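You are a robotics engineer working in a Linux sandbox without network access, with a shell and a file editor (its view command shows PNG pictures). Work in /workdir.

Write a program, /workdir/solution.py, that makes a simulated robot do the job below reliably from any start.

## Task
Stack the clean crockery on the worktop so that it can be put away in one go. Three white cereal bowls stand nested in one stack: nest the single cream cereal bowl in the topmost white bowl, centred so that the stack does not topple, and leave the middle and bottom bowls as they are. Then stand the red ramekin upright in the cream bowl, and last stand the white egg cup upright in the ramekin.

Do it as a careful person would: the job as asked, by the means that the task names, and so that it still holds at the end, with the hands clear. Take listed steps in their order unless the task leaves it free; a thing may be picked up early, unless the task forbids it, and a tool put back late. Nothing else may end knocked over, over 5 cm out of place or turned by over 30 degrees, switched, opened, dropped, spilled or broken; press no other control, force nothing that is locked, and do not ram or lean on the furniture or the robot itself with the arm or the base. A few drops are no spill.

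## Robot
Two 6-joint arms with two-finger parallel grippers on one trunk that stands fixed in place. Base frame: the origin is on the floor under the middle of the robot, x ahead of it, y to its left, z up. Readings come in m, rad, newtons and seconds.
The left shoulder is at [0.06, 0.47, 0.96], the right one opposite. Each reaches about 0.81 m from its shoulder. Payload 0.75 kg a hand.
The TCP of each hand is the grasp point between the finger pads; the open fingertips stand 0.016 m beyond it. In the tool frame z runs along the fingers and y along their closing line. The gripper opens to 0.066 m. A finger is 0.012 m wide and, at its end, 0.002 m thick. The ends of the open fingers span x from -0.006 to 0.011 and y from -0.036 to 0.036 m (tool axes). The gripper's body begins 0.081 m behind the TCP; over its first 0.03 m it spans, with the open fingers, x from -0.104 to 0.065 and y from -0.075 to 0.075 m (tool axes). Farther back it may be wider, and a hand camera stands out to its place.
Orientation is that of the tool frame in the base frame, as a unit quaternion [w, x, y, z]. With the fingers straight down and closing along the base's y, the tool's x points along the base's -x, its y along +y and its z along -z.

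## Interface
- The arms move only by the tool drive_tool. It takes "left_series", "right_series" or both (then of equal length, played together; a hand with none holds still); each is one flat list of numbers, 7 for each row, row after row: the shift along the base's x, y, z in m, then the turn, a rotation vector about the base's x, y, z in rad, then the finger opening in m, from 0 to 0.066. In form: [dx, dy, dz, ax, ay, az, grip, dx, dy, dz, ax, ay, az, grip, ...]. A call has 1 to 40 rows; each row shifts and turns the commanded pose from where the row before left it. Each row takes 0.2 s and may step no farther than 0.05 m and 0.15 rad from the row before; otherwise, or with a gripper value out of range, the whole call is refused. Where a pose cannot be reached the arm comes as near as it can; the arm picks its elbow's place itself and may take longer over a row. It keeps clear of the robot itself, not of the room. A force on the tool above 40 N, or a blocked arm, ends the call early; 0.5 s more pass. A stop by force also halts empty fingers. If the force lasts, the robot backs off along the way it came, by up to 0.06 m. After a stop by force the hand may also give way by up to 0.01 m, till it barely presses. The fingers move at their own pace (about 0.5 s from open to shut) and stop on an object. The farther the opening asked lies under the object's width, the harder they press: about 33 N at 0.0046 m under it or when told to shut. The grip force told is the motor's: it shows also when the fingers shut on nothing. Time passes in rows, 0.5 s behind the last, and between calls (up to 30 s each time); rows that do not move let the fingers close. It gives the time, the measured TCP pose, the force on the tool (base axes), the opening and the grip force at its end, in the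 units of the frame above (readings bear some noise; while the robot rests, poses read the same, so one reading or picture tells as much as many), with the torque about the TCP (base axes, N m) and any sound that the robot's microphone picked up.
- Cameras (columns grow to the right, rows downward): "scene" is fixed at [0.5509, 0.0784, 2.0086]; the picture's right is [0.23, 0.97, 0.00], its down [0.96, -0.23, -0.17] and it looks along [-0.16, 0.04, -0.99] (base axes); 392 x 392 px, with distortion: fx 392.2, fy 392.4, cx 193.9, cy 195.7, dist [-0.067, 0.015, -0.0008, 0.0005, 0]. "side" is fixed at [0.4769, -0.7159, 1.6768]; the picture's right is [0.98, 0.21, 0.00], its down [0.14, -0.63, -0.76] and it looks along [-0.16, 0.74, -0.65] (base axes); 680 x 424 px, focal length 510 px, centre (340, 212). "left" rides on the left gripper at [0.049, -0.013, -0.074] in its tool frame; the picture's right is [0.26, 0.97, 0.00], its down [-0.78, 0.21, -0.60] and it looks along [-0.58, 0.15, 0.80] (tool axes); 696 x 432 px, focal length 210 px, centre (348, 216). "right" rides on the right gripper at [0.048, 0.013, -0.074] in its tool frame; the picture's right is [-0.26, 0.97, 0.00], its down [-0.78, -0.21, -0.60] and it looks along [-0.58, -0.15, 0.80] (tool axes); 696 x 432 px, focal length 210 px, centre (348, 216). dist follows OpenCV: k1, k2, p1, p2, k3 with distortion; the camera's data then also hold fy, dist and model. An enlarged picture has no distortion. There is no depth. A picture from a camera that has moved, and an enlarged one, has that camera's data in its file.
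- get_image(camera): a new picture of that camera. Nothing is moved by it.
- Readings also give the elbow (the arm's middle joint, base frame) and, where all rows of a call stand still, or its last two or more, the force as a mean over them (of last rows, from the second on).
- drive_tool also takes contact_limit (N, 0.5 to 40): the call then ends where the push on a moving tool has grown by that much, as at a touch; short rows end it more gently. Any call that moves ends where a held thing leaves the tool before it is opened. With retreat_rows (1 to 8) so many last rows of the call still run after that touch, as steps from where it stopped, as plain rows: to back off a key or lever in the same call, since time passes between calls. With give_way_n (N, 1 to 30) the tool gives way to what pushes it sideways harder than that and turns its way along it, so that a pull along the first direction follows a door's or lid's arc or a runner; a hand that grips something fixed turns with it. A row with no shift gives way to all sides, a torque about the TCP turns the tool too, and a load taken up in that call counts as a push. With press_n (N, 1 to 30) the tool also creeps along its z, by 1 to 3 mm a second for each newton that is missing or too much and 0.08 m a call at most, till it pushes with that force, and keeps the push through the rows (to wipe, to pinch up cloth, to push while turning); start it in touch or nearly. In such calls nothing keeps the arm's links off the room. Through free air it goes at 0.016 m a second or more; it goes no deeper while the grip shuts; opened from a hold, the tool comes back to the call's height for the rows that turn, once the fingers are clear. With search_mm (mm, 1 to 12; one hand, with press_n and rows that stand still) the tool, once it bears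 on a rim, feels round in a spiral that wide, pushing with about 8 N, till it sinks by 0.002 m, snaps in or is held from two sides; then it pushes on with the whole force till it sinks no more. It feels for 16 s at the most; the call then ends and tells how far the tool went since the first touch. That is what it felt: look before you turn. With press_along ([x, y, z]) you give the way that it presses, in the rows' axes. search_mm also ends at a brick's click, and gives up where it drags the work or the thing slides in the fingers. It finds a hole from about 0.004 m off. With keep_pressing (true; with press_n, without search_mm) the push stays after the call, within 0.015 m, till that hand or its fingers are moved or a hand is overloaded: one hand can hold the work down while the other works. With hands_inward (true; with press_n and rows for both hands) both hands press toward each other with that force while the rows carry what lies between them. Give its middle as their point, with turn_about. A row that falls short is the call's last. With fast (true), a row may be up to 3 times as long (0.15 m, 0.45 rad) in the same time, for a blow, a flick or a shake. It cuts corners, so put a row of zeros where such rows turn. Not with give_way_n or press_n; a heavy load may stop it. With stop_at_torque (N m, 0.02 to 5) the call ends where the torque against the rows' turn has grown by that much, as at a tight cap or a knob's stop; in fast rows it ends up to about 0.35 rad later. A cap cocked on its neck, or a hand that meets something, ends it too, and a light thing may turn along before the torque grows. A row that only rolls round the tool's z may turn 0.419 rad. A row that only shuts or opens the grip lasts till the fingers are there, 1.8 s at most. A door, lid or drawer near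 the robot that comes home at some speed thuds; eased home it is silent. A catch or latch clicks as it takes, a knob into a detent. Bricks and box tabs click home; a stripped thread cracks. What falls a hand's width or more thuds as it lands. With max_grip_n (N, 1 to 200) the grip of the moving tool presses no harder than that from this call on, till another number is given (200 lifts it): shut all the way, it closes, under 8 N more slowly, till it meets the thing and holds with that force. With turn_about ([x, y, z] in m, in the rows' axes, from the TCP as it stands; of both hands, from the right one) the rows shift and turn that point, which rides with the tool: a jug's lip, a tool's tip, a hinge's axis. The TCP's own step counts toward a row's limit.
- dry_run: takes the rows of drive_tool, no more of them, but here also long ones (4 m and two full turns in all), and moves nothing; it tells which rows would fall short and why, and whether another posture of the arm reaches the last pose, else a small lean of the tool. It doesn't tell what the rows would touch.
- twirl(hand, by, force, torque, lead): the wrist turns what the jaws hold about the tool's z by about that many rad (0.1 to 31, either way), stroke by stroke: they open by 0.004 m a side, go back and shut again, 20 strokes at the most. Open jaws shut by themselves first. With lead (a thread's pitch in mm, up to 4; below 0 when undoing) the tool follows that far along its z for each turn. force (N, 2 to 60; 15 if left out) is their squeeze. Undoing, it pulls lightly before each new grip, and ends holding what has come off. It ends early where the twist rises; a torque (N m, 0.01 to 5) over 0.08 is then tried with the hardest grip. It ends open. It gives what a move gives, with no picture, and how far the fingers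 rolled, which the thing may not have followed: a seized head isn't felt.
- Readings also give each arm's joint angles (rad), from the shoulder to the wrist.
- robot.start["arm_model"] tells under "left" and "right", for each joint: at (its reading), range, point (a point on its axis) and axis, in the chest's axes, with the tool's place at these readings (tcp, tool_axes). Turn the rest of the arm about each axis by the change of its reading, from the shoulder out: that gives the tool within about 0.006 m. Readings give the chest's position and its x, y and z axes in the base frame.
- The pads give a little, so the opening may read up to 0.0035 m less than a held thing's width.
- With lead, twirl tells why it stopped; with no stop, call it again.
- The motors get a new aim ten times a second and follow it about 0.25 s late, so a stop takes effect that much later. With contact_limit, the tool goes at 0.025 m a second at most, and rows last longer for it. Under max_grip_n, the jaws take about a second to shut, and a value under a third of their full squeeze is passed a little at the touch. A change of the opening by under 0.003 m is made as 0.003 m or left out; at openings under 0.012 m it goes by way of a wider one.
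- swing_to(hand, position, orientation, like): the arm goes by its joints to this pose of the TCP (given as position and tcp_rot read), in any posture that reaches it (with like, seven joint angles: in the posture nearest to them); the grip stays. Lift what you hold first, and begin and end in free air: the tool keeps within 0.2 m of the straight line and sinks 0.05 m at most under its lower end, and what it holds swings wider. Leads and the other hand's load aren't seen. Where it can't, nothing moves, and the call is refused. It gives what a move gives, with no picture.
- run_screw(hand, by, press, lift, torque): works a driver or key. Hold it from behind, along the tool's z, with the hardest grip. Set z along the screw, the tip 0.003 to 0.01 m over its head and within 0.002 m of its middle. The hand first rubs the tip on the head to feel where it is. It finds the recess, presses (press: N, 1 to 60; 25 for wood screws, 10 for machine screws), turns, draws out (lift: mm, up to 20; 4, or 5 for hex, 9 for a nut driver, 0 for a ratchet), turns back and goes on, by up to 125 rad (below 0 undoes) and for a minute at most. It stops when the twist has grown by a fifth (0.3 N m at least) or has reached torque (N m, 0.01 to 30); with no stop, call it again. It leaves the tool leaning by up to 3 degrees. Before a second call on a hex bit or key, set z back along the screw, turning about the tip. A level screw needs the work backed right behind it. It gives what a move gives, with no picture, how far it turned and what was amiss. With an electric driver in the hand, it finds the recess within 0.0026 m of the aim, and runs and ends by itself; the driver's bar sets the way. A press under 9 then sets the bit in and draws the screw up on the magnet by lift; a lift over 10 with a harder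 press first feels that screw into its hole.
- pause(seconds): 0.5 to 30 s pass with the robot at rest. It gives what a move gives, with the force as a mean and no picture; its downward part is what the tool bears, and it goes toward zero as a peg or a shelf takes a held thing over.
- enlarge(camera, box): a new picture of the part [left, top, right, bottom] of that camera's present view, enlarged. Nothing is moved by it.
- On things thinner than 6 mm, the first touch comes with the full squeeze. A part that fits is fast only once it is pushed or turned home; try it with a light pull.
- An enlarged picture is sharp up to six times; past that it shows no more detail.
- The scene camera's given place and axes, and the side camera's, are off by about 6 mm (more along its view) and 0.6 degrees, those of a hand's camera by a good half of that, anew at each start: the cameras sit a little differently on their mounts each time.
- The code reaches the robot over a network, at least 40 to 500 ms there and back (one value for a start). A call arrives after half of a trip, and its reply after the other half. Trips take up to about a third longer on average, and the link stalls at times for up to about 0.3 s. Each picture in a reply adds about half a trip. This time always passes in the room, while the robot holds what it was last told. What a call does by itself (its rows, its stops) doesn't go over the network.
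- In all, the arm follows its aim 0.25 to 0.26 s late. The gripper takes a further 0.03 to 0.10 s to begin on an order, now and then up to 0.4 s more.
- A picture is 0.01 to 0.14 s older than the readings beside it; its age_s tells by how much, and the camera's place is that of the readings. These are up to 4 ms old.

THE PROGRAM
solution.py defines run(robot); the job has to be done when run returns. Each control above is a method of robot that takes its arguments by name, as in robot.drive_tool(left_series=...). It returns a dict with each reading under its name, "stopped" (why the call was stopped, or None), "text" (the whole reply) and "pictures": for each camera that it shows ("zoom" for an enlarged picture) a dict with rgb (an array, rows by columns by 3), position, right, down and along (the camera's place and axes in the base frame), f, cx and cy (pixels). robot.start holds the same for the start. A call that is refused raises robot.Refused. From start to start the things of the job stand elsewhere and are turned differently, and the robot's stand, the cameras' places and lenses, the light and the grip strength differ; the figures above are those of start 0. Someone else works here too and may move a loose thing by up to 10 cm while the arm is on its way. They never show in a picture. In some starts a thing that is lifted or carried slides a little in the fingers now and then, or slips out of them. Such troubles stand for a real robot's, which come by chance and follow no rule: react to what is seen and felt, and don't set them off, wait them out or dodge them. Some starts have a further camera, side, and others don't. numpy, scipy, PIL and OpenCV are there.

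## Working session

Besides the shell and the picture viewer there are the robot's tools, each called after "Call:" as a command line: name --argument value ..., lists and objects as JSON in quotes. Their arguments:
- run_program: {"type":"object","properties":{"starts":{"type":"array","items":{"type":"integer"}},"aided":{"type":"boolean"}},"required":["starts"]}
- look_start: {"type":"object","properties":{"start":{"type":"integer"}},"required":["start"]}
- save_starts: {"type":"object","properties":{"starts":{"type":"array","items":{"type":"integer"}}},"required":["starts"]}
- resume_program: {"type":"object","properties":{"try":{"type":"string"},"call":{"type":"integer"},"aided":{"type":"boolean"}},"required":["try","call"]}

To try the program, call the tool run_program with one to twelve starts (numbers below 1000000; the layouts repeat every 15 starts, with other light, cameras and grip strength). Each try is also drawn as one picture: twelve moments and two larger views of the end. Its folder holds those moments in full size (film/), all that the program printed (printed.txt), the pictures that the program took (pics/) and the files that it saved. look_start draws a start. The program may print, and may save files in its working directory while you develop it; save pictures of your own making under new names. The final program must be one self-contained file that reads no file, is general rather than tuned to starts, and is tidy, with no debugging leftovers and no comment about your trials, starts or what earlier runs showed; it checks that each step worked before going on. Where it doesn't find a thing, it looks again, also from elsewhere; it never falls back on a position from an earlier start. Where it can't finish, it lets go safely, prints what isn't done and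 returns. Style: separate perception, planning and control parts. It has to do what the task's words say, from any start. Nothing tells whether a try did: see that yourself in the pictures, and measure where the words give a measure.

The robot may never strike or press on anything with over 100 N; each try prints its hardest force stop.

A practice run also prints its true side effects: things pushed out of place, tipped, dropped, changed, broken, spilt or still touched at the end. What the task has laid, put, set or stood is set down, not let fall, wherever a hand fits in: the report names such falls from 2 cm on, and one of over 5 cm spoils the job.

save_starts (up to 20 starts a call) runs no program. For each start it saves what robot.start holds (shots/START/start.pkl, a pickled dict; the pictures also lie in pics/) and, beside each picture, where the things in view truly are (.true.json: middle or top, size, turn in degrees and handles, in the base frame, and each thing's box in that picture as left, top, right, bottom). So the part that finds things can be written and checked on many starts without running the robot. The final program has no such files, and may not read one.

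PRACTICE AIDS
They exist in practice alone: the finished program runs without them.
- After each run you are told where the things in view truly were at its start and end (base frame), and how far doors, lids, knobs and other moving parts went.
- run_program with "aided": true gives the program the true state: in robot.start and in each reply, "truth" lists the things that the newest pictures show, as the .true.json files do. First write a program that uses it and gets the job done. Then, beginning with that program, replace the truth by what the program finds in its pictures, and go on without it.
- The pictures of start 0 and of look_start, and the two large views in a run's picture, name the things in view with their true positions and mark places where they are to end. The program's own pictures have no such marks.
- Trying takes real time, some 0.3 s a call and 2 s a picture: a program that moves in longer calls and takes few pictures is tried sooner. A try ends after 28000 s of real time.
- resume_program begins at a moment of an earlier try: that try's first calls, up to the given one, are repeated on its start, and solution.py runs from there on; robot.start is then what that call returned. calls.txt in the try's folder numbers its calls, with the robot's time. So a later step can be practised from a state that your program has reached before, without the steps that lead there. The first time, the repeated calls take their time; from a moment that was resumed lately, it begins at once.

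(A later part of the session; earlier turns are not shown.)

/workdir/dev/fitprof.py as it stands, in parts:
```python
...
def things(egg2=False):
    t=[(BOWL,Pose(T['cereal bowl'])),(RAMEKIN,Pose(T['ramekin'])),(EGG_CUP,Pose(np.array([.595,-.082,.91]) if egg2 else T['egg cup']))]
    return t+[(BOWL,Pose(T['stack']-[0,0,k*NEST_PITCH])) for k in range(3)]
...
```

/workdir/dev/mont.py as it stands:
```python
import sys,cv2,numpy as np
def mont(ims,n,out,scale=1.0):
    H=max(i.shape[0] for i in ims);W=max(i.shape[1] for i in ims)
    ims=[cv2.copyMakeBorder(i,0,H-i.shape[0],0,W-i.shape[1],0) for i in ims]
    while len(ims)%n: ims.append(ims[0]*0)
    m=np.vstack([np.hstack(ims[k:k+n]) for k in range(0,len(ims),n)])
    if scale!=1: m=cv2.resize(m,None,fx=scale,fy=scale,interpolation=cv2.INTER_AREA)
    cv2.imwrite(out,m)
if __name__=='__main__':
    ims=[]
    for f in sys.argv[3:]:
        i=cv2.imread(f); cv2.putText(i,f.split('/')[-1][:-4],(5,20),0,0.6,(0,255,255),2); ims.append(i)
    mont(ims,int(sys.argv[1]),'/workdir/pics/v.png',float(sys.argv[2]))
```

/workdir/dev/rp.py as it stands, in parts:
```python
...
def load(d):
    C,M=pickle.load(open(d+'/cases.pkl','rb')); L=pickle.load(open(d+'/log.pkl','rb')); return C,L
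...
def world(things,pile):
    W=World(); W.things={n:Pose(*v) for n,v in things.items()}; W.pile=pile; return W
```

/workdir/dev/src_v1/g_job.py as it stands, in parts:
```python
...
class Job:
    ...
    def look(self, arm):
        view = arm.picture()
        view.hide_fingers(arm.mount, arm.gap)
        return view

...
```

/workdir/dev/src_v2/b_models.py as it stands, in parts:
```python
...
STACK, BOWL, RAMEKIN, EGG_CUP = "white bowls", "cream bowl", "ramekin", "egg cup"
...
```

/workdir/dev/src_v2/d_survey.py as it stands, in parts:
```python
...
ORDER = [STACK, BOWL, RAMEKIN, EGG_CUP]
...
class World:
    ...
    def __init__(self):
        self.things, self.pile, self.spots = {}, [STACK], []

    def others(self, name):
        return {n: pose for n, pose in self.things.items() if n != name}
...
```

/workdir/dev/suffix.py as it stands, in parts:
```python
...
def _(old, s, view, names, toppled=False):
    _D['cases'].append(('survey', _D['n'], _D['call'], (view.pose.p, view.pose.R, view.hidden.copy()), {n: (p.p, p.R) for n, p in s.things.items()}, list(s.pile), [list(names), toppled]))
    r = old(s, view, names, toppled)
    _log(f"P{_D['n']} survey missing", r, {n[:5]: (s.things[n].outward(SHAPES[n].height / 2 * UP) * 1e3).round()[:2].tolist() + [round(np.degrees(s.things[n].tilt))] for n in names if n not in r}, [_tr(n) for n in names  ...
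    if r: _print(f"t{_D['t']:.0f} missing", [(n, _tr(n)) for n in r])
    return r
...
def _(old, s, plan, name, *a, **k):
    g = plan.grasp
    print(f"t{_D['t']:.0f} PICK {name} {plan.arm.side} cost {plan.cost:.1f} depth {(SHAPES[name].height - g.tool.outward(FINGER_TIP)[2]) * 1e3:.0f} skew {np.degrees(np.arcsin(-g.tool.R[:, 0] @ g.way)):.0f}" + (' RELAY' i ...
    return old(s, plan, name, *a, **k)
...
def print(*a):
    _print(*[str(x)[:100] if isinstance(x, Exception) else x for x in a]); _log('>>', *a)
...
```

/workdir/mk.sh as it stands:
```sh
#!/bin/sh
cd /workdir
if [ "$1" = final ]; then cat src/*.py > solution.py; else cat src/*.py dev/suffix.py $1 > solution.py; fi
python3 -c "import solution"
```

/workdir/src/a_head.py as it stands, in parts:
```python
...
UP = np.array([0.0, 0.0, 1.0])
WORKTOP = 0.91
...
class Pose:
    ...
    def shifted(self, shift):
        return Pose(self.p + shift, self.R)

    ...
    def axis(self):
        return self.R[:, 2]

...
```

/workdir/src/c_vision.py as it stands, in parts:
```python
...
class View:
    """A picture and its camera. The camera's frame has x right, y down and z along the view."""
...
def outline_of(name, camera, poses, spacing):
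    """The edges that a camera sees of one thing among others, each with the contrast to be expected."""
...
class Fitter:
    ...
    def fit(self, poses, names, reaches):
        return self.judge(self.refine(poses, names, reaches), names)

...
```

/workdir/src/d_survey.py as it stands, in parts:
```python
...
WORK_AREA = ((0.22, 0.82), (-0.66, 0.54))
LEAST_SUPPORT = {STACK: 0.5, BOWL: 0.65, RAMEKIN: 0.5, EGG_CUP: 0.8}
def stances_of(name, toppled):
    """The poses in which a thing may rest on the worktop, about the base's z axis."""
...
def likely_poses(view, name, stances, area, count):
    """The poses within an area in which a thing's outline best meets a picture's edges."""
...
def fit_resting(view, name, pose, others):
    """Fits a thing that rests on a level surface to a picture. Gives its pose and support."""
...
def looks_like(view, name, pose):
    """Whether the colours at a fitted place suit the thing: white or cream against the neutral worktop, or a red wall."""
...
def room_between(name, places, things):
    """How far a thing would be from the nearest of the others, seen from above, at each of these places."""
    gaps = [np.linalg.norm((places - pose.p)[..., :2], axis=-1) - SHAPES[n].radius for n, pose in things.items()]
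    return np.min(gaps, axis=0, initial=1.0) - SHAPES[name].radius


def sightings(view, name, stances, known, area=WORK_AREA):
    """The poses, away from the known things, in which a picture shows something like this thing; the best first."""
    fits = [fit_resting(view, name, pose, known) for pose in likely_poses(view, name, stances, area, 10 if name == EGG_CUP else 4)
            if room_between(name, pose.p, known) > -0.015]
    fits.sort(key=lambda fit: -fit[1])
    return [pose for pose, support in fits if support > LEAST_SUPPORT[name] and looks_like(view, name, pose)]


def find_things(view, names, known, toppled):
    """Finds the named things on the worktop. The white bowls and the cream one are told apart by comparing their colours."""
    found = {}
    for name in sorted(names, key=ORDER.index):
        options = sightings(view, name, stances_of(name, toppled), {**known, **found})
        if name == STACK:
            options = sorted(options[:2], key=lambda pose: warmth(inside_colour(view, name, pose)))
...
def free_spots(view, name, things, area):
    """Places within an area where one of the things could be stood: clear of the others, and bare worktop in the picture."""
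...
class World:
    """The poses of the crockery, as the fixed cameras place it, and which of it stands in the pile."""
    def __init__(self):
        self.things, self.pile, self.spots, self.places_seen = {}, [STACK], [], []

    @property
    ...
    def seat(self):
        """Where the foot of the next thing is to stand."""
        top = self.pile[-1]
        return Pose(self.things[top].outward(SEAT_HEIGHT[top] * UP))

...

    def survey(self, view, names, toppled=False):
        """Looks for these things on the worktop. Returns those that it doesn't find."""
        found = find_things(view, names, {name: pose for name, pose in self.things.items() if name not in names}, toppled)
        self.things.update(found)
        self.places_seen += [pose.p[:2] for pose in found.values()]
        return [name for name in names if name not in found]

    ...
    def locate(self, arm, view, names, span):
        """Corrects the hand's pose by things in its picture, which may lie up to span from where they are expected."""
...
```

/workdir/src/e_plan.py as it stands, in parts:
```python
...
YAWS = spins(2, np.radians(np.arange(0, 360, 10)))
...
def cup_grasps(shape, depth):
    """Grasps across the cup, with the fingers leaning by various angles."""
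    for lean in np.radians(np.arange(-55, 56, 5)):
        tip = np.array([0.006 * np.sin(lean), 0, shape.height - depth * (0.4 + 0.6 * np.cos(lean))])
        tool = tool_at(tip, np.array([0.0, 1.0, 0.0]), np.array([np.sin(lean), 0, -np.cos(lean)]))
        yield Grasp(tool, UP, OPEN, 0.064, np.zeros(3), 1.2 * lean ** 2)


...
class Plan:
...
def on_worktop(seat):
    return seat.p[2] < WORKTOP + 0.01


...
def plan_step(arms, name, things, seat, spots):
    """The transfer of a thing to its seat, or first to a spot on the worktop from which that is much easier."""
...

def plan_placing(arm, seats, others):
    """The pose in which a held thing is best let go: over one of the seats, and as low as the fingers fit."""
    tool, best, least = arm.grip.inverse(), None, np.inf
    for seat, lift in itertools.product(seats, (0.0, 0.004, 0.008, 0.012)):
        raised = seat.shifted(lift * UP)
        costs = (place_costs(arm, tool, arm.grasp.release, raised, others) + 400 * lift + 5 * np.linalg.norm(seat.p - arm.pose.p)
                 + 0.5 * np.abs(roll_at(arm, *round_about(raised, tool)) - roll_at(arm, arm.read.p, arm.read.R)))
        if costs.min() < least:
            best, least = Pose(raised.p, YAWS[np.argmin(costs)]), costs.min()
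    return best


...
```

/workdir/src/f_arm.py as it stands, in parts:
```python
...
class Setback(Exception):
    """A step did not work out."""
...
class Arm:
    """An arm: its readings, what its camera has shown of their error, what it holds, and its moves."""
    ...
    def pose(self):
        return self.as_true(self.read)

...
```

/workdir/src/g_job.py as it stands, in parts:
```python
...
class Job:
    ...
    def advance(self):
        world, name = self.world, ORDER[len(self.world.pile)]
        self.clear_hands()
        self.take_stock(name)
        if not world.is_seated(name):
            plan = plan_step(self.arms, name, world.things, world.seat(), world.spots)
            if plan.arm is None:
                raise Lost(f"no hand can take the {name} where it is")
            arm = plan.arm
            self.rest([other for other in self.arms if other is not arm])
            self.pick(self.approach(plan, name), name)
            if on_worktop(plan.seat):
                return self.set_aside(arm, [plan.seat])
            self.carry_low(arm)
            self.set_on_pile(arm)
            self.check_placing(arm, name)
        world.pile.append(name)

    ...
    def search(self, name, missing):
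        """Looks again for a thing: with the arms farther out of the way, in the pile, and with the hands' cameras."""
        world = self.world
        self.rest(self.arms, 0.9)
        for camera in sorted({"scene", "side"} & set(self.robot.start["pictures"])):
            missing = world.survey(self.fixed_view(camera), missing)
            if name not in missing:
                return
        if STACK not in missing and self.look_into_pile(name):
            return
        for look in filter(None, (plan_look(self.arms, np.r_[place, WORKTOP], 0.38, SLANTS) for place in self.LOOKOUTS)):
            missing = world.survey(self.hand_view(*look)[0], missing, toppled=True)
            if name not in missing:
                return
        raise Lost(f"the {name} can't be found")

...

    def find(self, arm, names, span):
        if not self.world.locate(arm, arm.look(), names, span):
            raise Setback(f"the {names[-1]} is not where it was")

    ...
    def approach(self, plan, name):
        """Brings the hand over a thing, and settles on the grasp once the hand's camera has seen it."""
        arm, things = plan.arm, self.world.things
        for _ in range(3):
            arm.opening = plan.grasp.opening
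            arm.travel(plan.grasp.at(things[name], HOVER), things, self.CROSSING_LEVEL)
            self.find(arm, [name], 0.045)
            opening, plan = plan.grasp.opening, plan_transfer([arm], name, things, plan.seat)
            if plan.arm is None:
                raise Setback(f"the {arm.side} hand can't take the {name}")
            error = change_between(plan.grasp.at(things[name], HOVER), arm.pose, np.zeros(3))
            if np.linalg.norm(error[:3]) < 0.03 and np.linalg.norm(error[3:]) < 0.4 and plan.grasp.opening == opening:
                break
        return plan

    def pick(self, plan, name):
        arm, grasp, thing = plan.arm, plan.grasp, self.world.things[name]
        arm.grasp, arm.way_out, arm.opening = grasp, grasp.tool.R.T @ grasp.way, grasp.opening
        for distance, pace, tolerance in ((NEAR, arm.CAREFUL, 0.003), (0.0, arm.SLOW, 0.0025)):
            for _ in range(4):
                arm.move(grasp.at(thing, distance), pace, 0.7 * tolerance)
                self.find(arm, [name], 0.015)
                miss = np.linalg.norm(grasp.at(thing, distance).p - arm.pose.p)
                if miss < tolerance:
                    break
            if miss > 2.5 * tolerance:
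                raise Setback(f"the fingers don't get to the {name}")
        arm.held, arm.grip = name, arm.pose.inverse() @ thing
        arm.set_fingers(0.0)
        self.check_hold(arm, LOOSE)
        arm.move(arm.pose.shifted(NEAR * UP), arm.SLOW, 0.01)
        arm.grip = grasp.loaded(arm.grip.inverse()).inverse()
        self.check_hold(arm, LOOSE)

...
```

```bash
cd /workdir; sed -n 30,125p src/c_vision.py; for s in 4 10 12; do echo == $s; grep -n -E "survey|>>|locate False" runs/010_start$s/dev.txt | cut -c1-330 | tail -24; done; ls runs/010_start4 | head -20
```

```text
        xy = points[..., :2] / np.maximum(points[..., 2:], 0.004)
        if self.dist.any():
            k1, k2, p1, p2, k3 = self.dist[:5]
            x, y = np.clip(xy[..., 0], -1.2, 1.2), np.clip(xy[..., 1], -1.2, 1.2)
            r2 = x * x + y * y
            gain = 1 + r2 * (k1 + r2 * (k2 + r2 * k3))
            xy = np.stack([x * gain + 2 * p1 * x * y + p2 * (r2 + 2 * x * x),
                           y * gain + 2 * p2 * x * y + p1 * (r2 + 2 * y * y)], -1)
        return xy * self.f + self.centre

    def project(self, points):
        return self.pixels(self.pose.inward(points))

    def shows(self, pixels):
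        inside = np.all((pixels > 2) & (pixels < self.size - 3), axis=-1)
        at = np.clip(pixels + 0.5, 0, self.size - 1).astype(int)
        return inside & (self.hidden[at[..., 1], at[..., 0]] == 0)

    def sample(self, pixels, image=None):
        grid = pixels.reshape(len(pixels), -1, 2).astype(np.float32)
        image = self.smooth if image is None else image
        values = cv2.remap(image, grid, None, cv2.INTER_LINEAR, borderMode=cv2.BORDER_REPLICATE)
        return values.reshape(pixels.shape[:-1] + (-1,))

    def hide_fingers(self, mount, gap):
        for piece in (FINGER_BLADE, FINGER_ROOT, FINGER_BASE):
            for points in on_fingers(piece, gap):
                outline = np.clip(self.pixels(mount.inward(points)), -5000, 5000).astype(np.int32)
                cv2.fillConvexPoly(self.hidden, cv2.convexHull(outline), 1)
        self.hidden = cv2.dilate(self.hidden, np.ones((7, 7), np.uint8))


@dataclass
class Outline:
    """The visible edges of a thing, in its own frame."""
    points: np.ndarray
    normals: np.ndarray
    kinds: np.ndarray

    def where(self, keep):
        return Outline(self.points[keep], self.normals[keep], self.kinds[keep])


def outline_of(name, camera, poses, spacing):
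    """The edges that a camera sees of one thing among others, each with the contrast to be expected."""
    shape, pose = SHAPES[name], poses[name]
    eye = pose.inward(camera.p)
    points, normals = shape.contour(eye, spacing)
    seam = np.zeros(len(points), bool)
    if shape.red_to is not None:
        outer = (np.sum(points[:, :2] * normals[:, :2], axis=1) > 0) & (points[:, 2] < shape.height - 0.0003)
        ring = circle(*shape.red_to, int(2 * np.pi * shape.red_to[0] / spacing))
        inward = unit(np.cross(np.cross(UP, ring), eye - ring)) * -np.sign(eye[2] - shape.height)
        points, normals = np.r_[points[outer], ring], np.r_[normals[outer], inward]
        seam = np.arange(len(points)) >= outer.sum()
    world = pose.outward(points)
    steps = np.arange(0.002, 0.17, 0.002)[:, None]
    sight = unit(camera.p - world)[:, None]
    clear = np.ones(len(points), bool)
    backed = np.zeros(len(points), bool)
    for other, other_pose in poses.items():
        depth = SHAPES[other].distance(other_pose.inward(world[:, None] + sight * np.r_[steps, -steps]))
        clear &= depth[:, :len(steps)].min(1, initial=1) > -0.0002
        if other == name or shape.red_to is None:
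            backed |= depth[:, len(steps):].min(1, initial=1) < -0.0004
    kinds = np.where(backed & ~seam, ANY_CONTRAST, LIGHT_ON_DARK if shape.red_to is None else RED)
    return Outline(points, normals, kinds).where(clear)


def image_edges(view, points, normals):
    """Pixels and unit normals in the picture of edge points given in the camera's frame."""
    pixels = view.pixels(points)
    tangents = unit(np.cross(normals, points))
    along = unit(view.pixels(points + 1e-4 * tangents) - pixels)
    across = np.c_[along[:, 1], -along[:, 0]]
    outward = view.pixels(points + 1e-4 * normals) - pixels
    return pixels, across * np.sign(np.sum(across * outward, axis=1))[:, None]


def edge_strength(falls, levels, kinds):
    """How much of an edge (0 to 1) a fall of colour per pixel is, for the kind of edge expected."""
    kinds = kinds.reshape((-1,) + (1,) * (falls.ndim - 2))
    either = np.abs(falls.mean(-1)) + np.abs(falls[..., 0] - falls[..., 2]) / 3
    fall = np.select([kinds == LIGHT_ON_DARK, kinds == RED, kinds == ANY_CONTRAST],
                     [falls[..., 0], 1.5 * (falls[..., 0] - falls[..., 1]), 2 * either], 4 * either)
    return np.maximum(fall, 0) / (np.maximum(fall, 0) + 3 + 0.06 * levels)


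def find_edges(view, pixels, across, kinds, reach):
    """For each point, the offset along its normal to the likeliest edge, and that edge's strength."""
    step = 0.5
    offsets = np.arange(-reach - 2 * step, reach + 2.5 * step, step)
    lines = pixels[:, None] + offsets[:, None] * across[:, None]
    aside = across[:, None, ::-1] * [1.2, -1.2]
    colours = (view.sample(lines) + view.sample(lines + aside) + view.sample(lines - aside)) / 3
    falls = (colours[:, :-2] - colours[:, 2:]) / (2 * step)
== 4
198:P66 survey missing ['egg cup'] {} ['TRUE [ 530. -281.  933.] tilt 86']
201:P67 survey missing [] {'egg c': [275.0, 329.0, 0]} ['TRUE [ 530. -281.  933.] tilt 86']
204:P68 locate False egg c 0.35/55 fits 5 offset [  3.2 -10.5   2.2] change [0. 0. 0.] twist [ 1.   0.5 -1.2] TRUE [ 530. -281.  933.] tilt 86
205:>> Setback: the egg cup is not where it was
207:P69 survey missing [] {'egg c': [275.0, 328.0, 0]} ['TRUE [ 530. -281.  933.] tilt 86']
211:P71 locate False egg c 0.37/70 fits 5 offset [ 40.9 -29.2   2.6] change [0. 0. 0.] twist [ 0.7 -0.7 -1.3] TRUE [ 530. -281.  933.] tilt 86
212:>> Setback: the egg cup is not where it was
214:P72 survey missing [] {'egg c': [275.0, 329.0, 0]} ['TRUE [ 530. -281.  933.] tilt 86']
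216:P73 locate False egg c 0.37/74 fits 5 offset [ 40.9 -29.2   2.6] change [0. 0. 0.] twist [ 0.7 -0.7 -1.3] TRUE [ 530. -281.  933.] tilt 86
217:>> Setback: the egg cup is not where it was
219:P74 survey missing [] {'egg c': [275.0, 329.0, 0]} ['TRUE [ 530. -281.  933.] tilt 86']
221:P75 locate False egg c 0.39/63 fits 5 offset [ 40.9 -29.2   2.6] change [0. 0. 0.] twist [ 0.7 -0.7 -1.3] TRUE [ 530. -281.  933.] tilt 86
222:>> Setback: the egg cup is not where it was
224:P76 survey missing [] {'egg c': [275.0, 329.0, 0]} ['TRUE [ 530. -281.  933.] tilt 86']
226:P77 locate False egg c 0.40/62 fits 5 offset [ 40.9 -29.2   2.6] change [0. 0. 0.] twist [ 0.7 -0.7 -1.3] TRUE [ 530. -281.  933.] tilt 86
227:>> Setback: the egg cup is not where it was
229:P78 survey missing [] {'egg c': [275.0, 329.0, 0]} ['TRUE [ 530. -281.  933.] tilt 86']
231:P79 locate False egg c 0.40/76 fits 5 offset [ 40.9 -29.2   2.6] change [0. 0. 0.] twist [ 0.7 -0.7 -1.3] TRUE [ 530. -281.  933.] tilt 86
232:>> Setback: the egg cup is not where it was
234:P80 survey missing [] {'egg c': [275.0, 329.0, 0]} ['TRUE [ 530. -281.  933.] tilt 86']
236:P81 locate False egg c 0.33/66 fits 5 offset [ 40.9 -29.2   2.6] change [0. 0. 0.] twist [ 0.7 -0.7 -1.3] TRUE [ 530. -281.  933.] tilt 86
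237:>> Setback: the egg cup is not where it was
239:>> Not done: the egg cup is not on the pile.
240:>> end t493 calls 196 pictures 81 cpu 40
== 10
246:P83 locate False egg c 0.56/60 fits 5 offset [ 15.3 -23.1  -2.1] change [0. 0. 0.] twist [ 3.5  1.3 -0.3] TRUE [ 625. -245.  933.] tilt 86
247:>> Setback: the egg cup is not where it was
249:P84 survey missing ['egg cup'] {} ['TRUE [ 625. -245.  933.] tilt 86']
252:P85 survey missing ['egg cup'] {} ['TRUE [ 625. -245.  933.] tilt 86']
253:P86 survey missing [] {'egg c': [319.0, -138.0, 0]} ['TRUE [ 625. -245.  933.] tilt 86']
257:P87 locate False egg c 0.54/66 fits 5 offset [ 15.3 -23.1  -2.1] change [0. 0. 0.] twist [ 3.5  1.3 -0.3] TRUE [ 625. -245.  933.] tilt 86
258:>> Setback: the egg cup is not where it was
261:P88 survey missing ['egg cup'] {} ['TRUE [ 625. -245.  933.] tilt 86']
264:P89 survey missing ['egg cup'] {} ['TRUE [ 625. -245.  933.] tilt 86']
265:P90 survey missing [] {'egg c': [319.0, -137.0, 0]} ['TRUE [ 625. -245.  933.] tilt 86']
269:P91 locate False egg c 0.51/62 fits 5 offset [ 15.3 -23.1  -2.1] change [0. 0. 0.] twist [ 3.5  1.3 -0.3] TRUE [ 625. -245.  933.] tilt 86
270:>> Setback: the egg cup is not where it was
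272:P92 survey missing ['egg cup'] {} ['TRUE [ 625. -245.  933.] tilt 86']
275:P93 survey missing ['egg cup'] {} ['TRUE [ 625. -245.  933.] tilt 86']
276:P94 survey missing [] {'egg c': [319.0, -138.0, 0]} ['TRUE [ 625. -245.  933.] tilt 86']
280:P95 locate False egg c 0.43/48 fits 5 offset [ 15.3 -23.1  -2.1] change [0. 0. 0.] twist [ 3.5  1.3 -0.3] TRUE [ 625. -245.  933.] tilt 86
281:>> Setback: the egg cup is not where it was
283:P96 survey missing ['egg cup'] {} ['TRUE [ 625. -245.  933.] tilt 86']
286:P97 survey missing ['egg cup'] {} ['TRUE [ 625. -245.  933.] tilt 86']
287:P98 survey missing [] {'egg c': [319.0, -137.0, 0]} ['TRUE [ 625. -245.  933.] tilt 86']
291:P99 locate False egg c 0.53/66 fits 5 offset [ 15.3 -23.1  -2.1] change [0. 0. 0.] twist [ 3.5  1.3 -0.3] TRUE [ 625. -245.  933.] tilt 86
292:>> Setback: the egg cup is not where it was
295:>> Not done: the egg cup is not on the pile.
296:>> end t698 calls 259 pictures 99 cpu 75
== 12
180:P63 locate False egg c 0.28/69 fits 5 offset [-9.5  3.  -3.4] change [0. 0. 0.] twist [-3.5  0.5  0.2] TRUE [580. -71. 933.] tilt 86
181:>> Setback: the egg cup is not where it was
183:P64 survey missing ['egg cup'] {} ['TRUE [580. -71. 933.] tilt 86']
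186:P65 survey missing ['egg cup'] {} ['TRUE [580. -71. 933.] tilt 86']
187:P66 survey missing [] {'egg c': [389.0, 72.0, 0]} ['TRUE [580. -71. 933.] tilt 86']
190:P67 locate False egg c 0.31/62 fits 5 offset [-9.5  3.  -3.4] change [0. 0. 0.] twist [-3.5  0.5  0.2] TRUE [580. -71. 933.] tilt 86
191:>> Setback: the egg cup is not where it was
193:P68 survey missing ['egg cup'] {} ['TRUE [580. -71. 933.] tilt 86']
196:P69 survey missing ['egg cup'] {} ['TRUE [580. -71. 933.] tilt 86']
197:P70 survey missing [] {'egg c': [388.0, 72.0, 0]} ['TRUE [580. -71. 933.] tilt 86']
200:P71 locate False egg c 0.30/77 fits 5 offset [-9.5  3.  -3.4] change [0. 0. 0.] twist [-3.5  0.5  0.2] TRUE [580. -71. 933.] tilt 86
201:>> Setback: the egg cup is not where it was
203:P72 survey missing ['egg cup'] {} ['TRUE [580. -71. 933.] tilt 86']
206:P73 survey missing ['egg cup'] {} ['TRUE [580. -71. 933.] tilt 86']
207:P74 survey missing [] {'egg c': [388.0, 72.0, 0]} ['TRUE [580. -71. 933.] tilt 86']
210:P75 locate False egg c 0.26/74 fits 5 offset [-9.5  3.  -3.4] change [0. 0. 0.] twist [-3.5  0.5  0.2] TRUE [580. -71. 933.] tilt 86
211:>> Setback: the egg cup is not where it was
213:P76 survey missing ['egg cup'] {} ['TRUE [580. -71. 933.] tilt 86']
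216:P77 survey missing ['egg cup'] {} ['TRUE [580. -71. 933.] tilt 86']
217:P78 survey missing [] {'egg c': [388.0, 72.0, 0]} ['TRUE [580. -71. 933.] tilt 86']
220:P79 locate False egg c 0.31/68 fits 5 offset [-9.5  3.  -3.4] change [0. 0. 0.] twist [-3.5  0.5  0.2] TRUE [580. -71. 933.] tilt 86
221:>> Setback: the egg cup is not where it was
223:>> Not done: the egg cup is not on the pile.
224:>> end t414 calls 190 pictures 79 cpu 72
calls.txt
cases.pkl
dev.txt
f002_loc.jpg
f003_loc.jpg
f004_loc.jpg
f005_meas.jpg
f006_meas.jpg
f008_loc.jpg
f009_loc.jpg
f010_loc.jpg
f011_meas.jpg
f012_meas.jpg
f013_meas.jpg
f014_loc.jpg
f014_meas.jpg
f015_loc.jpg
f015_meas.jpg
f016_loc.jpg
f016_meas.jpg
```

```bash
cd /workdir; grep -n -E "survey|>>|locate False" runs/010_start12/dev.txt | cut -c1-250 | head -40; ls runs/010_start12 | grep -E "f0(5|6)"; python3 dev/mont.py 2 1 runs/010_start4/f071_loc.jpg runs/010_start10/f083_loc.jpg runs/010_start12/f063_loc.jpg runs/010_start10/f087_loc.jpg
```

```text
3:P1 survey missing [] {'white': [379.0, -16.0, 0], 'cream': [399.0, 230.0, 0], 'ramek': [312.0, -233.0, 0], 'egg c': [536.0, -183.0, 0]} ['TRUE [410. 232. 944.] tilt 0', 'TRUE [ 326. -232.  933.] tilt 0', 'TRUE [ 549. -180.  941.] tilt 0']
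6:>> t11 PICK egg cup right cost 1.0 depth 20 skew 30 RELAY
18:>> topple egg cup 0.4
26:P7 survey missing ['egg cup'] {'cream': [399.0, 230.0, 0], 'ramek': [312.0, -233.0, 0]} ['TRUE [410. 232. 944.] tilt 0', 'TRUE [ 326. -232.  933.] tilt 0', 'TRUE [580. -71. 933.] tilt 86']
29:>> t54 PICK cream bowl left cost 1.7 depth 18 skew -10
31:P9 locate False cream 0.20/166 fits 5 offset [-11.6   2.5  -2.9] change [0. 0. 0.] twist [-3.7  0.8  0.1] TRUE [386. 167. 944.] tilt 0
32:>> Setback: the cream bowl is not where it was
35:P10 survey missing ['egg cup'] {'cream': [375.0, 165.0, 0], 'ramek': [312.0, -233.0, 0]} ['TRUE [386. 167. 944.] tilt 0', 'TRUE [ 326. -232.  933.] tilt 0', 'TRUE [580. -71. 933.] tilt 86']
38:>> t72 PICK cream bowl left cost 1.8 depth 18 skew -10
80:P25 survey missing ['egg cup'] {'ramek': [312.0, -233.0, 0]} ['TRUE [ 326. -232.  933.] tilt 0', 'TRUE [580. -71. 933.] tilt 86']
83:>> t137 PICK ramekin right cost 4.4 depth 18 skew 20
118:P39 survey missing ['egg cup'] {} ['TRUE [580. -71. 933.] tilt 86']
121:P40 survey missing ['egg cup'] {} ['TRUE [580. -71. 933.] tilt 86']
122:P41 survey missing ['egg cup'] {} ['TRUE [580. -71. 933.] tilt 86']
129:P43 survey missing [] {'egg c': [572.0, -68.0, 86]} ['TRUE [580. -71. 933.] tilt 86']
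130:>> Setback: no hand can take the egg cup where it is
132:P44 survey missing ['egg cup'] {} ['TRUE [580. -71. 933.] tilt 86']
135:P45 survey missing ['egg cup'] {} ['TRUE [580. -71. 933.] tilt 86']
136:P46 survey missing [] {'egg c': [388.0, 74.0, 0]} ['TRUE [580. -71. 933.] tilt 86']
139:P47 locate False egg c 0.36/68 fits 5 offset [-9.5  3.  -3.4] change [0. 0. 0.] twist [-3.5  0.5  0.2] TRUE [580. -71. 933.] tilt 86
140:>> Setback: the egg cup is not where it was
142:P48 survey missing ['egg cup'] {} ['TRUE [580. -71. 933.] tilt 86']
145:P49 survey missing ['egg cup'] {} ['TRUE [580. -71. 933.] tilt 86']
146:P50 survey missing [] {'egg c': [388.0, 73.0, 0]} ['TRUE [580. -71. 933.] tilt 86']
149:P51 locate False egg c 0.33/64 fits 5 offset [-9.5  3.  -3.4] change [0. 0. 0.] twist [-3.5  0.5  0.2] TRUE [580. -71. 933.] tilt 86
150:>> Setback: the egg cup is not where it was
152:P52 survey missing ['egg cup'] {} ['TRUE [580. -71. 933.] tilt 86']
155:P53 survey missing ['egg cup'] {} ['TRUE [580. -71. 933.] tilt 86']
156:P54 survey missing [] {'egg c': [388.0, 72.0, 0]} ['TRUE [580. -71. 933.] tilt 86']
159:P55 locate False egg c 0.25/70 fits 5 offset [-9.5  3.  -3.4] change [0. 0. 0.] twist [-3.5  0.5  0.2] TRUE [580. -71. 933.] tilt 86
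160:>> Setback: the egg cup is not where it was
162:P56 survey missing ['egg cup'] {} ['TRUE [580. -71. 933.] tilt 86']
165:P57 survey missing ['egg cup'] {} ['TRUE [580. -71. 933.] tilt 86']
166:P58 survey missing [] {'egg c': [388.0, 72.0, 0]} ['TRUE [580. -71. 933.] tilt 86']
170:P59 locate False egg c 0.33/64 fits 5 offset [-9.5  3.  -3.4] change [0. 0. 0.] twist [-3.5  0.5  0.2] TRUE [580. -71. 933.] tilt 86
171:>> Setback: the egg cup is not where it was
173:P60 survey missing ['egg cup'] {} ['TRUE [580. -71. 933.] tilt 86']
176:P61 survey missing ['egg cup'] {} ['TRUE [580. -71. 933.] tilt 86']
177:P62 survey missing [] {'egg c': [389.0, 72.0, 0]} ['TRUE [580. -71. 933.] tilt 86']
180:P63 locate False egg c 0.28/69 fits 5 offset [-9.5  3.  -3.4] change [0. 0. 0.] twist [-3.5  0.5  0.2] TRUE [580. -71. 933.] tilt 86
f051_loc.jpg
f055_loc.jpg
f059_loc.jpg
f063_loc.jpg
f067_loc.jpg
```

View /workdir/pics/v.png

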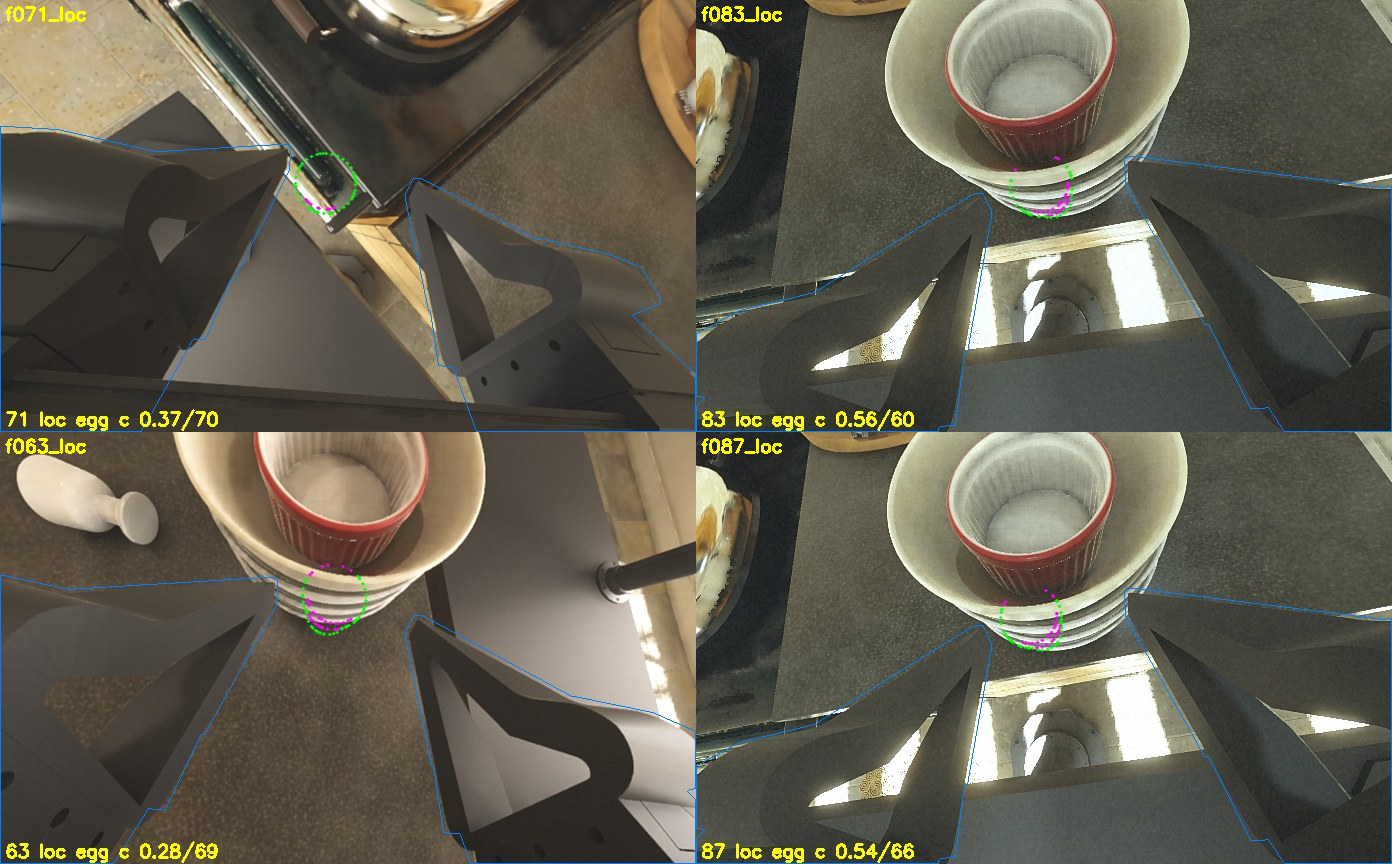

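```bash
cd /workdir; cp -r src dev/src_v3; python3 - <<'E'
import re
def sub(f, a, b):
    s = open(f).read(); assert s.count(a) == 1, (f, a, s.count(a)); open(f, 'w').write(s.replace(a, b))
f='src/d_survey.py'
sub(f, '''def sightings(view, name, stances, known, area=WORK_AREA):
    """The poses, away from the known things, in which a picture shows something like this thing; the best first."""
    fits = [fit_resting(view, name, pose, known) for pose in likely_poses(view, name, stances, area, 10 if name == EGG_CUP else 4)
            if room_between(name, pose.p, known) > -0.015]
    fits.sort(key=lambda fit: -fit[1])
    return [pose for pose, support in fits if support > LEAST_SUPPORT[name] and looks_like(view, name, pose)]


def find_things(view, names, known, toppled):
    """Finds the named things on the worktop. The white bowls and the cream one are told apart by comparing their colours."""
    found = {}
    for name in sorted(names, key=ORDER.index):
        options = sightings(view, name, stances_of(name, toppled), {**known, **found})
''', '''def stands_clear(view, name, pose, known):
    """Whether a thing in this pose would be neither within the known things nor mostly hidden by them."""
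    alone, among = (len(outline_of(name, view.pose, {**others, name: pose}, 0.005).points) for others in ({}, known))
    return room_between(name, pose.p, known) > -0.015 and among > 0.6 * alone


def sightings(view, name, stances, known, area=WORK_AREA):
    """The poses, away from the known things, in which a picture shows something like this thing; the best first."""
    poses = likely_poses(view, name, stances, area, 10 if name == EGG_CUP else 4)
    fits = [fit_resting(view, name, pose, known) for pose in poses if stands_clear(view, name, pose, known)]
    return [pose for pose, support in sorted(fits, key=lambda fit: -fit[1])
            if support > LEAST_SUPPORT[name] and stands_clear(view, name, pose, known) and looks_like(view, name, pose)]


def find_things(view, names, known, toppled, refuted):
    """Finds the named things on the worktop, but not at the refuted places, given as (name, place).
    The white bowls and the cream one are told apart by comparing their colours."""
    found = {}
    for name in sorted(names, key=ORDER.index):
        options = [pose for pose in sightings(view, name, stances_of(name, toppled), {**known, **found})
                   if not any(n == name and np.linalg.norm(pose.p - place) < 0.02 for n, place in refuted)]
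''')
sub(f, '''        self.things, self.pile, self.spots, self.places_seen = {}, [STACK], [], []
''', '''        self.things, self.pile, self.spots = {}, [STACK], []
        self.places_seen, self.refuted = [], []
''')
sub(f, '''    def survey(self, view, names, toppled=False):
        """Looks for these things on the worktop. Returns those that it doesn't find."""
        found = find_things(view, names, {name: pose for name, pose in self.things.items() if name not in names}, toppled)
''', '''    def survey(self, view, names, close=False):
        """Looks for these things on the worktop. Returns those that it doesn't find.
        A close view also shows toppled things, and is believed where a far one has misled."""
        known = {name: pose for name, pose in self.things.items() if name not in names}
        found = find_things(view, names, known, toppled=close, refuted=[] if close else self.refuted)
''')
f='src/e_plan.py'
sub(f, 'np.arange(-55, 56, 5)', 'np.arange(-90, 91, 5)')
sub(f, '''def plan_placing(arm, seats, others):''', '''def plan_righting(arms, name, things, spots):
    """The transfer that stands a toppled thing up on the worktop, or first lays it down facing a better way."""
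    laid = [stance.shifted(spot.p * [1, 1, 0]) for spot in spots[:2] for stance in stances_of(name, True)[1::3]]
    plans = (plan_step(arms, name, things, spot, laid) for spot in spots[:3])
    return next((plan for plan in plans if plan.arm), Plan(np.inf))


def plan_placing(arm, seats, others):''')
sub(f, 'Pose(raised.p, YAWS[np.argmin(costs)]), costs.min()', 'Pose(raised.p, seat.R @ YAWS[np.argmin(costs)]), costs.min()')
sub(f, 'return seat.p[2] < WORKTOP + 0.01', 'return seat.p[2] < WORKTOP + 0.06')
f='src/g_job.py'
sub(f, '''            plan = plan_step(self.arms, name, world.things, world.seat(), world.spots)
''', '''            if world.things[name].tilt > np.radians(60):
                plan = plan_righting(self.arms, name, world.things, world.spots)
            else:
                plan = plan_step(self.arms, name, world.things, world.seat(), world.spots)
''')
sub(f, 'missing, toppled=True)', 'missing, close=True)')
sub(f, '''        if not self.world.locate(arm, arm.look(), names, span):
            raise Setback(f"the {names[-1]} is not where it was")''', '''        """Corrects the hand's pose by a thing that it is about to take."""
        if not self.world.locate(arm, arm.look(), [name], span):
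            self.world.refuted.append((name, self.world.things[name].p))
            raise Setback(f"the {name} is not where it was")''')
sub(f, 'def find(self, arm, names, span):', 'def find(self, arm, name, span):')
sub(f, 'self.find(arm, [name], 0.045)', 'self.find(arm, name, 0.045)')
sub(f, 'self.find(arm, [name], 0.015)', 'self.find(arm, name, 0.015)')
f='dev/suffix.py'
s=open(f).read().replace('names, toppled=False', 'names, close=False').replace('toppled]))', 'close]))').replace('old(s, view, names, toppled)', 'old(s, view, names, close)').replace("plan.seat.p[2] < 0.92", "on_worktop(plan.seat)")
open(f,'w').write(s)
E
./mk.sh; cat dev/t8.py; cat dev/rp.py; cat dev/t7.py
```

```text
from lib import *
cam=sys.argv[1]; out=[]
for i in range(40):
    s=pickle.load(open(f'/workdir/shots/{i}/start.pkl','rb'))
    if cam not in s['pictures']: continue
    v=View(s['pictures'][cam])
    T=truth_poses(json.load(open(f'/workdir/shots/{i}/pics/000_scene.true.json'))['things']); t0=time.time()
    F=find_things(v,ORDER,{},False)
    out.append(f'{i}:'+'/'.join((f'{np.linalg.norm(F[n].p-T[n].p)*1e3:.0f}' if n in F else '-') for n in SHAPES))
print(' '.join(out),'%.1f'%(time.time()-t0))
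from lib import *
class FA(Arm):
    def __init__(s,st):
        s.kinematics=Kinematics(st['side'])
        for k,v in st.items(): setattr(s,k,Pose(*v) if isinstance(v,tuple) else v)
def load(d):
    C,M=pickle.load(open(d+'/cases.pkl','rb')); L=pickle.load(open(d+'/log.pkl','rb')); return C,L
def view_of(L,call,arm=None):
    p=dict(next(iter(L[call][2]['pictures'].values()))); p['rgb']=cv2.imdecode(p['rgb'],1); v=View(p)
    if arm: v.hide_fingers(arm.mount,arm.gap)
    return v
def truth(L,call,name):
    for t in L[call][2].get('truth',[]):
        if 'foot_top_z' in t and t['name']=={BOWL:'cereal bowl'}.get(name,name): return t
def world(things,pile):
    W=World(); W.things={n:Pose(*v) for n,v in things.items()}; W.pile=pile; return W
from lib import *
np.set_printoptions(precision=2)
r=pickle.load(open('/workdir/shots/0/start.pkl','rb'))
class R: start=r
arms=[Arm(R,'left'),Arm(R,'right')]
for i in map(int,sys.argv[1:]) if len(sys.argv)>1 else range(15):
    T=truth_poses(json.load(open(f'/workdir/shots/{i}/pics/000_scene.true.json'))['things'])
    v=View(pickle.load(open(f'/workdir/shots/{i}/start.pkl','rb'))['pictures']['scene'])
    W=World(); W.survey(v,ORDER); S=dict(W.things); W.things=T
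    for n in (BOWL,RAMEKIN,EGG_CUP):
      for k in range(3):
        t0=time.time(); seat=W.seat(); spots=free_spots(v,n,S,W.area) if k==0 else []
        spots=[Pose(np.r_[(x.p+T[STACK].p-S[STACK].p)[:2],WORKTOP]) for x in spots]
        P=plan_step(arms,n,T,seat,spots)
        if P.arm:
            g=P.grasp; K=P.arm.kinematics; a=g.at(T[n]); arm=P.arm; arm.grip=g.loaded(g.tool).inverse(); arm.grasp=g; r0=arm.read; arm.read=a.shifted(.04*UP); arm.held=n; arm.gap=0.004 if n!=EGG_CUP else 0.045
            e=plan_placing(arm,[P.seat],W.others(n)); t1=time.time(); rise=plan_rise(arm,e,W.others(n),W.area); t1=time.time()-t1; arm.read=r0; b=e@arm.grip.inverse()
            tip=g.tool.outward(FINGER_TIP)
            room=clearance(b.outward(hand_skin(g.release)),W.others(n)); rp=clearance(a.outward(hand_skin(g.opening)),W.others(n))
            sign=np.sign(g.tool.R[:2,1]@tip[:2])
            print(i,n[:5],P.arm.side[0],'cost %.1f d%.0f skew %+.0f/%+.0f open %.0f at %+4.0f'%(P.cost,(SHAPES[n].height-tip[2])*1e3,np.degrees(np.arcsin(-g.tool.R[:,0]@g.way)),sign,g.opening*1e3,np.degrees(np.arctan2(tip[1],tip[0]))),'span %.3f %.3f'%tuple(np.linalg.norm(K.wrist(x.p,x.R)) for x in(a,b)),'room %.0f %.0f'%(rp.min()*1e3,room.min()*1e3),len(spots),'%.0fs'%(time.time()-t0),(f'rise {(rise.p-T[n].p)[:2]}' if rise else 'NO RISE') if P.seat is seat else f'RELAY {T[n].p[:2]}->{P.seat.p[:2]}',flush=True)
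            T[n]=P.seat
            if P.seat is seat: break
        else: print(i,n,'none',len(spots)); T[n]=seat; break
      W.pile.append(n)
```

```bash
cd /workdir; python3 - <<'E'
def sub(f, a, b):
    s = open(f).read(); assert s.count(a) == 1, (f, a, s.count(a)); open(f, 'w').write(s.replace(a, b))
f='src/g_job.py'
sub(f, '''    def find(self, arm, name, span):
        """Corrects the hand's pose by a thing that it is about to take."""
        if not self.world.locate(arm, arm.look(), [name], span):
            self.world.refuted.append((name, self.world.things[name].p))
            raise Setback(f"the {name} is not where it was")

''', '')
sub(f, '''            self.find(arm, name, 0.045)
''', '''            if not self.world.locate(arm, arm.look(), [name], 0.045):
                self.world.refuted.append((name, things[name].p))
                raise Setback(f"the {name} is not where it was")
''')
sub(f, '''                self.find(arm, name, 0.015)
''', '''                if not self.world.locate(arm, arm.look(), [name], 0.015):
                    raise Setback(f"the {name} is no longer before the fingers")
''')
E
./mk.sh; cat dev/lib.py; sed -i 's/ORDER,{},False)/ORDER,{},False,[])/' dev/t8.py
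cat > dev/t16.py <<'E'
from lib import *
np.set_printoptions(precision=2)
r=pickle.load(open('/workdir/shots/0/start.pkl','rb'))
class R: start=r
arms=[Arm(R,'left'),Arm(R,'right')]
n=EGG_CUP
for i in map(int,sys.argv[1:]):
    v=View(pickle.load(open(f'/workdir/shots/{i}/start.pkl','rb'))['pictures']['scene'])
    W=World(); W.survey(v,ORDER); spots=free_spots(v,n,W.things,W.area); T={k:W.things[k] for k in (STACK,EGG_CUP)}
    for st in stances_of(n,True)[1::3]:
        t0=time.time(); T[n]=st.shifted(W.things[n].p*[1,1,0]); out=f'{i} {T[n].p[:2]} yaw {np.degrees(np.arctan2(st.axis[1],st.axis[0])):4.0f}'
        for k in range(3):
            P=plan_righting(arms,n,T,spots)
            if not P.arm: out+=' NONE'; break
            out+=f' | {P.arm.side[0]} cost {P.cost:.1f} lean {np.degrees(np.arctan2(-P.grasp.tool.R[:,0]@UP, -P.grasp.tool.R[:,2]@UP)):.0f} to {P.seat.p[:2]} tilt {np.degrees(P.seat.tilt):.0f}'
            T[n]=P.seat
            if P.seat.tilt<1: break
        print(out,'%.0fs'%(time.time()-t0),flush=True)
E
cd dev; (python3 t8.py scene; python3 t8.py side) > t8.out & python3 t16.py 12 4 11; wait; cat t8.out
```

```text
import sys,pickle,glob,time,json
sys.path.insert(0,'/workdir/dev')
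from mont import mont
exec(''.join(open(f).read() for f in sorted(glob.glob('/workdir/src/*.py'))))
np.set_printoptions(precision=1,suppress=True,linewidth=200)
def read_pose(r,h):
    q=r[h+'_tcp_rot']; return Pose(np.array(r[h+'_position']), Rotation.from_quat([q[1],q[2],q[3],q[0]]).as_matrix())
def truth_poses(things):
    T={}
    for t in things:
        if t['name']=='cereal bowl' and 'top' in t: T[STACK]=Pose(np.array(t['top'][:2]+[0.91]))
        elif 'foot_top_z' in t:
            n={'cereal bowl':BOWL}.get(t['name'],t['name'])
            if n in SHAPES and n not in T: T[n]=Pose(np.array(t['centre'][:2]+[t['foot_top_z'][0]]))
    return T
def draw(F,poses,names,s=1,text=''):
    v=np.clip(F.view.rgb[:,:,::-1],0,255).astype(np.uint8).copy()
    cs,_=cv2.findContours(F.view.hidden,cv2.RETR_LIST,cv2.CHAIN_APPROX_NONE); cv2.drawContours(v,cs,-1,(255,128,0),1)
    v=cv2.resize(v,None,fx=s,fy=s,interpolation=cv2.INTER_CUBIC)
    for n in names:
        o=F.outline(poses,n,6.0); u=F.view.pixels(F.in_camera(poses,n).outward(o.points)); k=F.view.shows(u)
        for p,kk in zip(u[k],o.kinds[k]): cv2.circle(v,tuple(((p+.5)*s*16-8).astype(int)),16,[(0,255,0),(255,255,0),(255,0,255)][kk],-1,cv2.LINE_AA,4)
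    cv2.putText(v,text,(5,20),0,0.6,(0,255,255),2)
    return v
12 [ 0.51 -0.18] yaw    0 | r cost 10.9 lean -90 to [ 0.5  -0.12] tilt 86 | r cost 1.6 lean -50 to [ 0.48 -0.14] tilt 0 2s
12 [ 0.51 -0.2 ] yaw   45 | r cost 13.9 lean 90 to [ 0.46 -0.12] tilt 86 | r cost 5.8 lean -45 to [ 0.48 -0.14] tilt 0 4s
12 [ 0.54 -0.21] yaw   90 | r cost 6.4 lean -85 to [ 0.5  -0.12] tilt 86 | r cost 1.6 lean -50 to [ 0.48 -0.14] tilt 0 2s
12 [ 0.56 -0.2 ] yaw  135 | r cost 5.1 lean -55 to [ 0.48 -0.14] tilt 0 2s
12 [ 0.57 -0.18] yaw  180 | r cost 2.0 lean -45 to [ 0.48 -0.14] tilt 0 0s
12 [ 0.56 -0.16] yaw -135 | r cost 1.7 lean -50 to [ 0.48 -0.14] tilt 0 0s
12 [ 0.54 -0.15] yaw  -90 | r cost 5.1 lean -35 to [ 0.48 -0.14] tilt 0 2s
12 [ 0.51 -0.16] yaw  -45 | r cost 7.7 lean -55 to [ 0.48 -0.14] tilt 0 2s
4 [ 0.49 -0.27] yaw    0 | r cost 15.8 lean 80 to [0.48 0.02] tilt 0 2s
4 [ 0.5  -0.29] yaw   45 | r cost 15.9 lean 80 to [0.48 0.02] tilt 0 2s
4 [ 0.52 -0.3 ] yaw   90 | r cost 12.7 lean 75 to [0.48 0.02] tilt 0 2s
4 [ 0.55 -0.29] yaw  135 | r cost 9.4 lean 75 to [0.48 0.02] tilt 0 2s
4 [ 0.55 -0.27] yaw  180 | r cost 9.7 lean -55 to [0.48 0.02] tilt 0 2s
4 [ 0.55 -0.25] yaw -135 | r cost 9.8 lean -55 to [0.48 0.02] tilt 0 2s
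4 [ 0.52 -0.24] yaw  -90 | r cost 11.5 lean 75 to [0.48 0.02] tilt 0 2s
4 [ 0.5  -0.25] yaw  -45 | r cost 12.9 lean 75 to [0.48 0.02] tilt 0 2s
11 [ 0.52 -0.25] yaw    0 | r cost 17.0 lean 80 to [0.46 0.12] tilt 0 2s
11 [ 0.53 -0.27] yaw   45 | r cost 11.7 lean 90 to [ 0.57 -0.15] tilt 86 | r cost 7.2 lean 70 to [0.46 0.12] tilt 0 4s
11 [ 0.55 -0.28] yaw   90 | r cost 10.7 lean -55 to [0.46 0.12] tilt 0 2s
11 [ 0.57 -0.27] yaw  135 | r cost 7.0 lean 70 to [0.46 0.12] tilt 0 2s
11 [ 0.58 -0.25] yaw  180 | r cost 4.7 lean -55 to [0.46 0.12] tilt 0 2s
11 [ 0.57 -0.23] yaw -135 | r cost 4.6 lean -55 to [0.46 0.12] tilt 0 2s
11 [ 0.55 -0.22] yaw  -90 | r cost 7.2 lean 70 to [0.46 0.12] tilt 0 2s
11 [ 0.53 -0.23] yaw  -45 | r cost 8.7 lean 70 to [0.46 0.12] tilt 0 2s
0:9/11/10/12 1:7/9/6/6 2:13/16/18/12 3:12/12/10/12 4:5/3/10/7 5:18/20/22/19 6:12/13/15/13 7:11/10/8/9 8:19/15/21/18 9:8/7/6/8 10:9/9/9/11 11:9/12/7/11 12:11/11/14/13 13:6/5/9/5 14:13/9/9/10 15:3/5/2/3 16:23/21/23/22 17:18/17/17/22 18:19/19/22/24 19:5/4/8/8 20:3/4/7/4 21:11/10/16/17 22:5/7/4/4 23:10/13/8/9 24:4/5/4/4 25:7/7/7/8 26:8/10/12/8 27:12/9/15/11 28:13/11/9/13 29:19/17/25/26 30:4/7/5/4 31:6/8/12/11 32:12/11/12/12 33:5/10/7/3 34:14/14/-/12 35:8/8/7/7 36:12/9/11/14 37:15/16/10/19 38:13/11/15/13 39:6/5/6/4 2.3
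0:4/7/4/4 1:6/6/4/5 2:8/9/6/8 3:12/16/9/11 4:7/7/11/10 5:13/24/9/9 6:8/13/5/5 7:2/2/0/2 8:7/9/8/8 9:4/5/6/5 10:4/5/3/3 11:10/14/5/4 12:15/15/15/13 13:10/14/10/11 14:8/8/7/5 15:3/4/4/4 16:1/1/3/2 17:3/2/5/5 18:2/4/4/3 19:4/4/4/3 20:-/-/7/7 21:3/2/2/2 22:9/15/7/8 23:8/11/8/8 24:3/2/4/5 25:8/2/5/6 26:5/5/5/6 27:5/5/5/5 28:15/22/17/12 29:2/5/3/3 30:12/9/9/6 31:13/12/22/15 32:6/5/5/5 33:-/-/10/12 34:4/5/4/4 35:13/14/12/12 36:15/19/11/10 37:7/8/7/6 38:4/2/9/9 39:6/6/7/6 2.7
```

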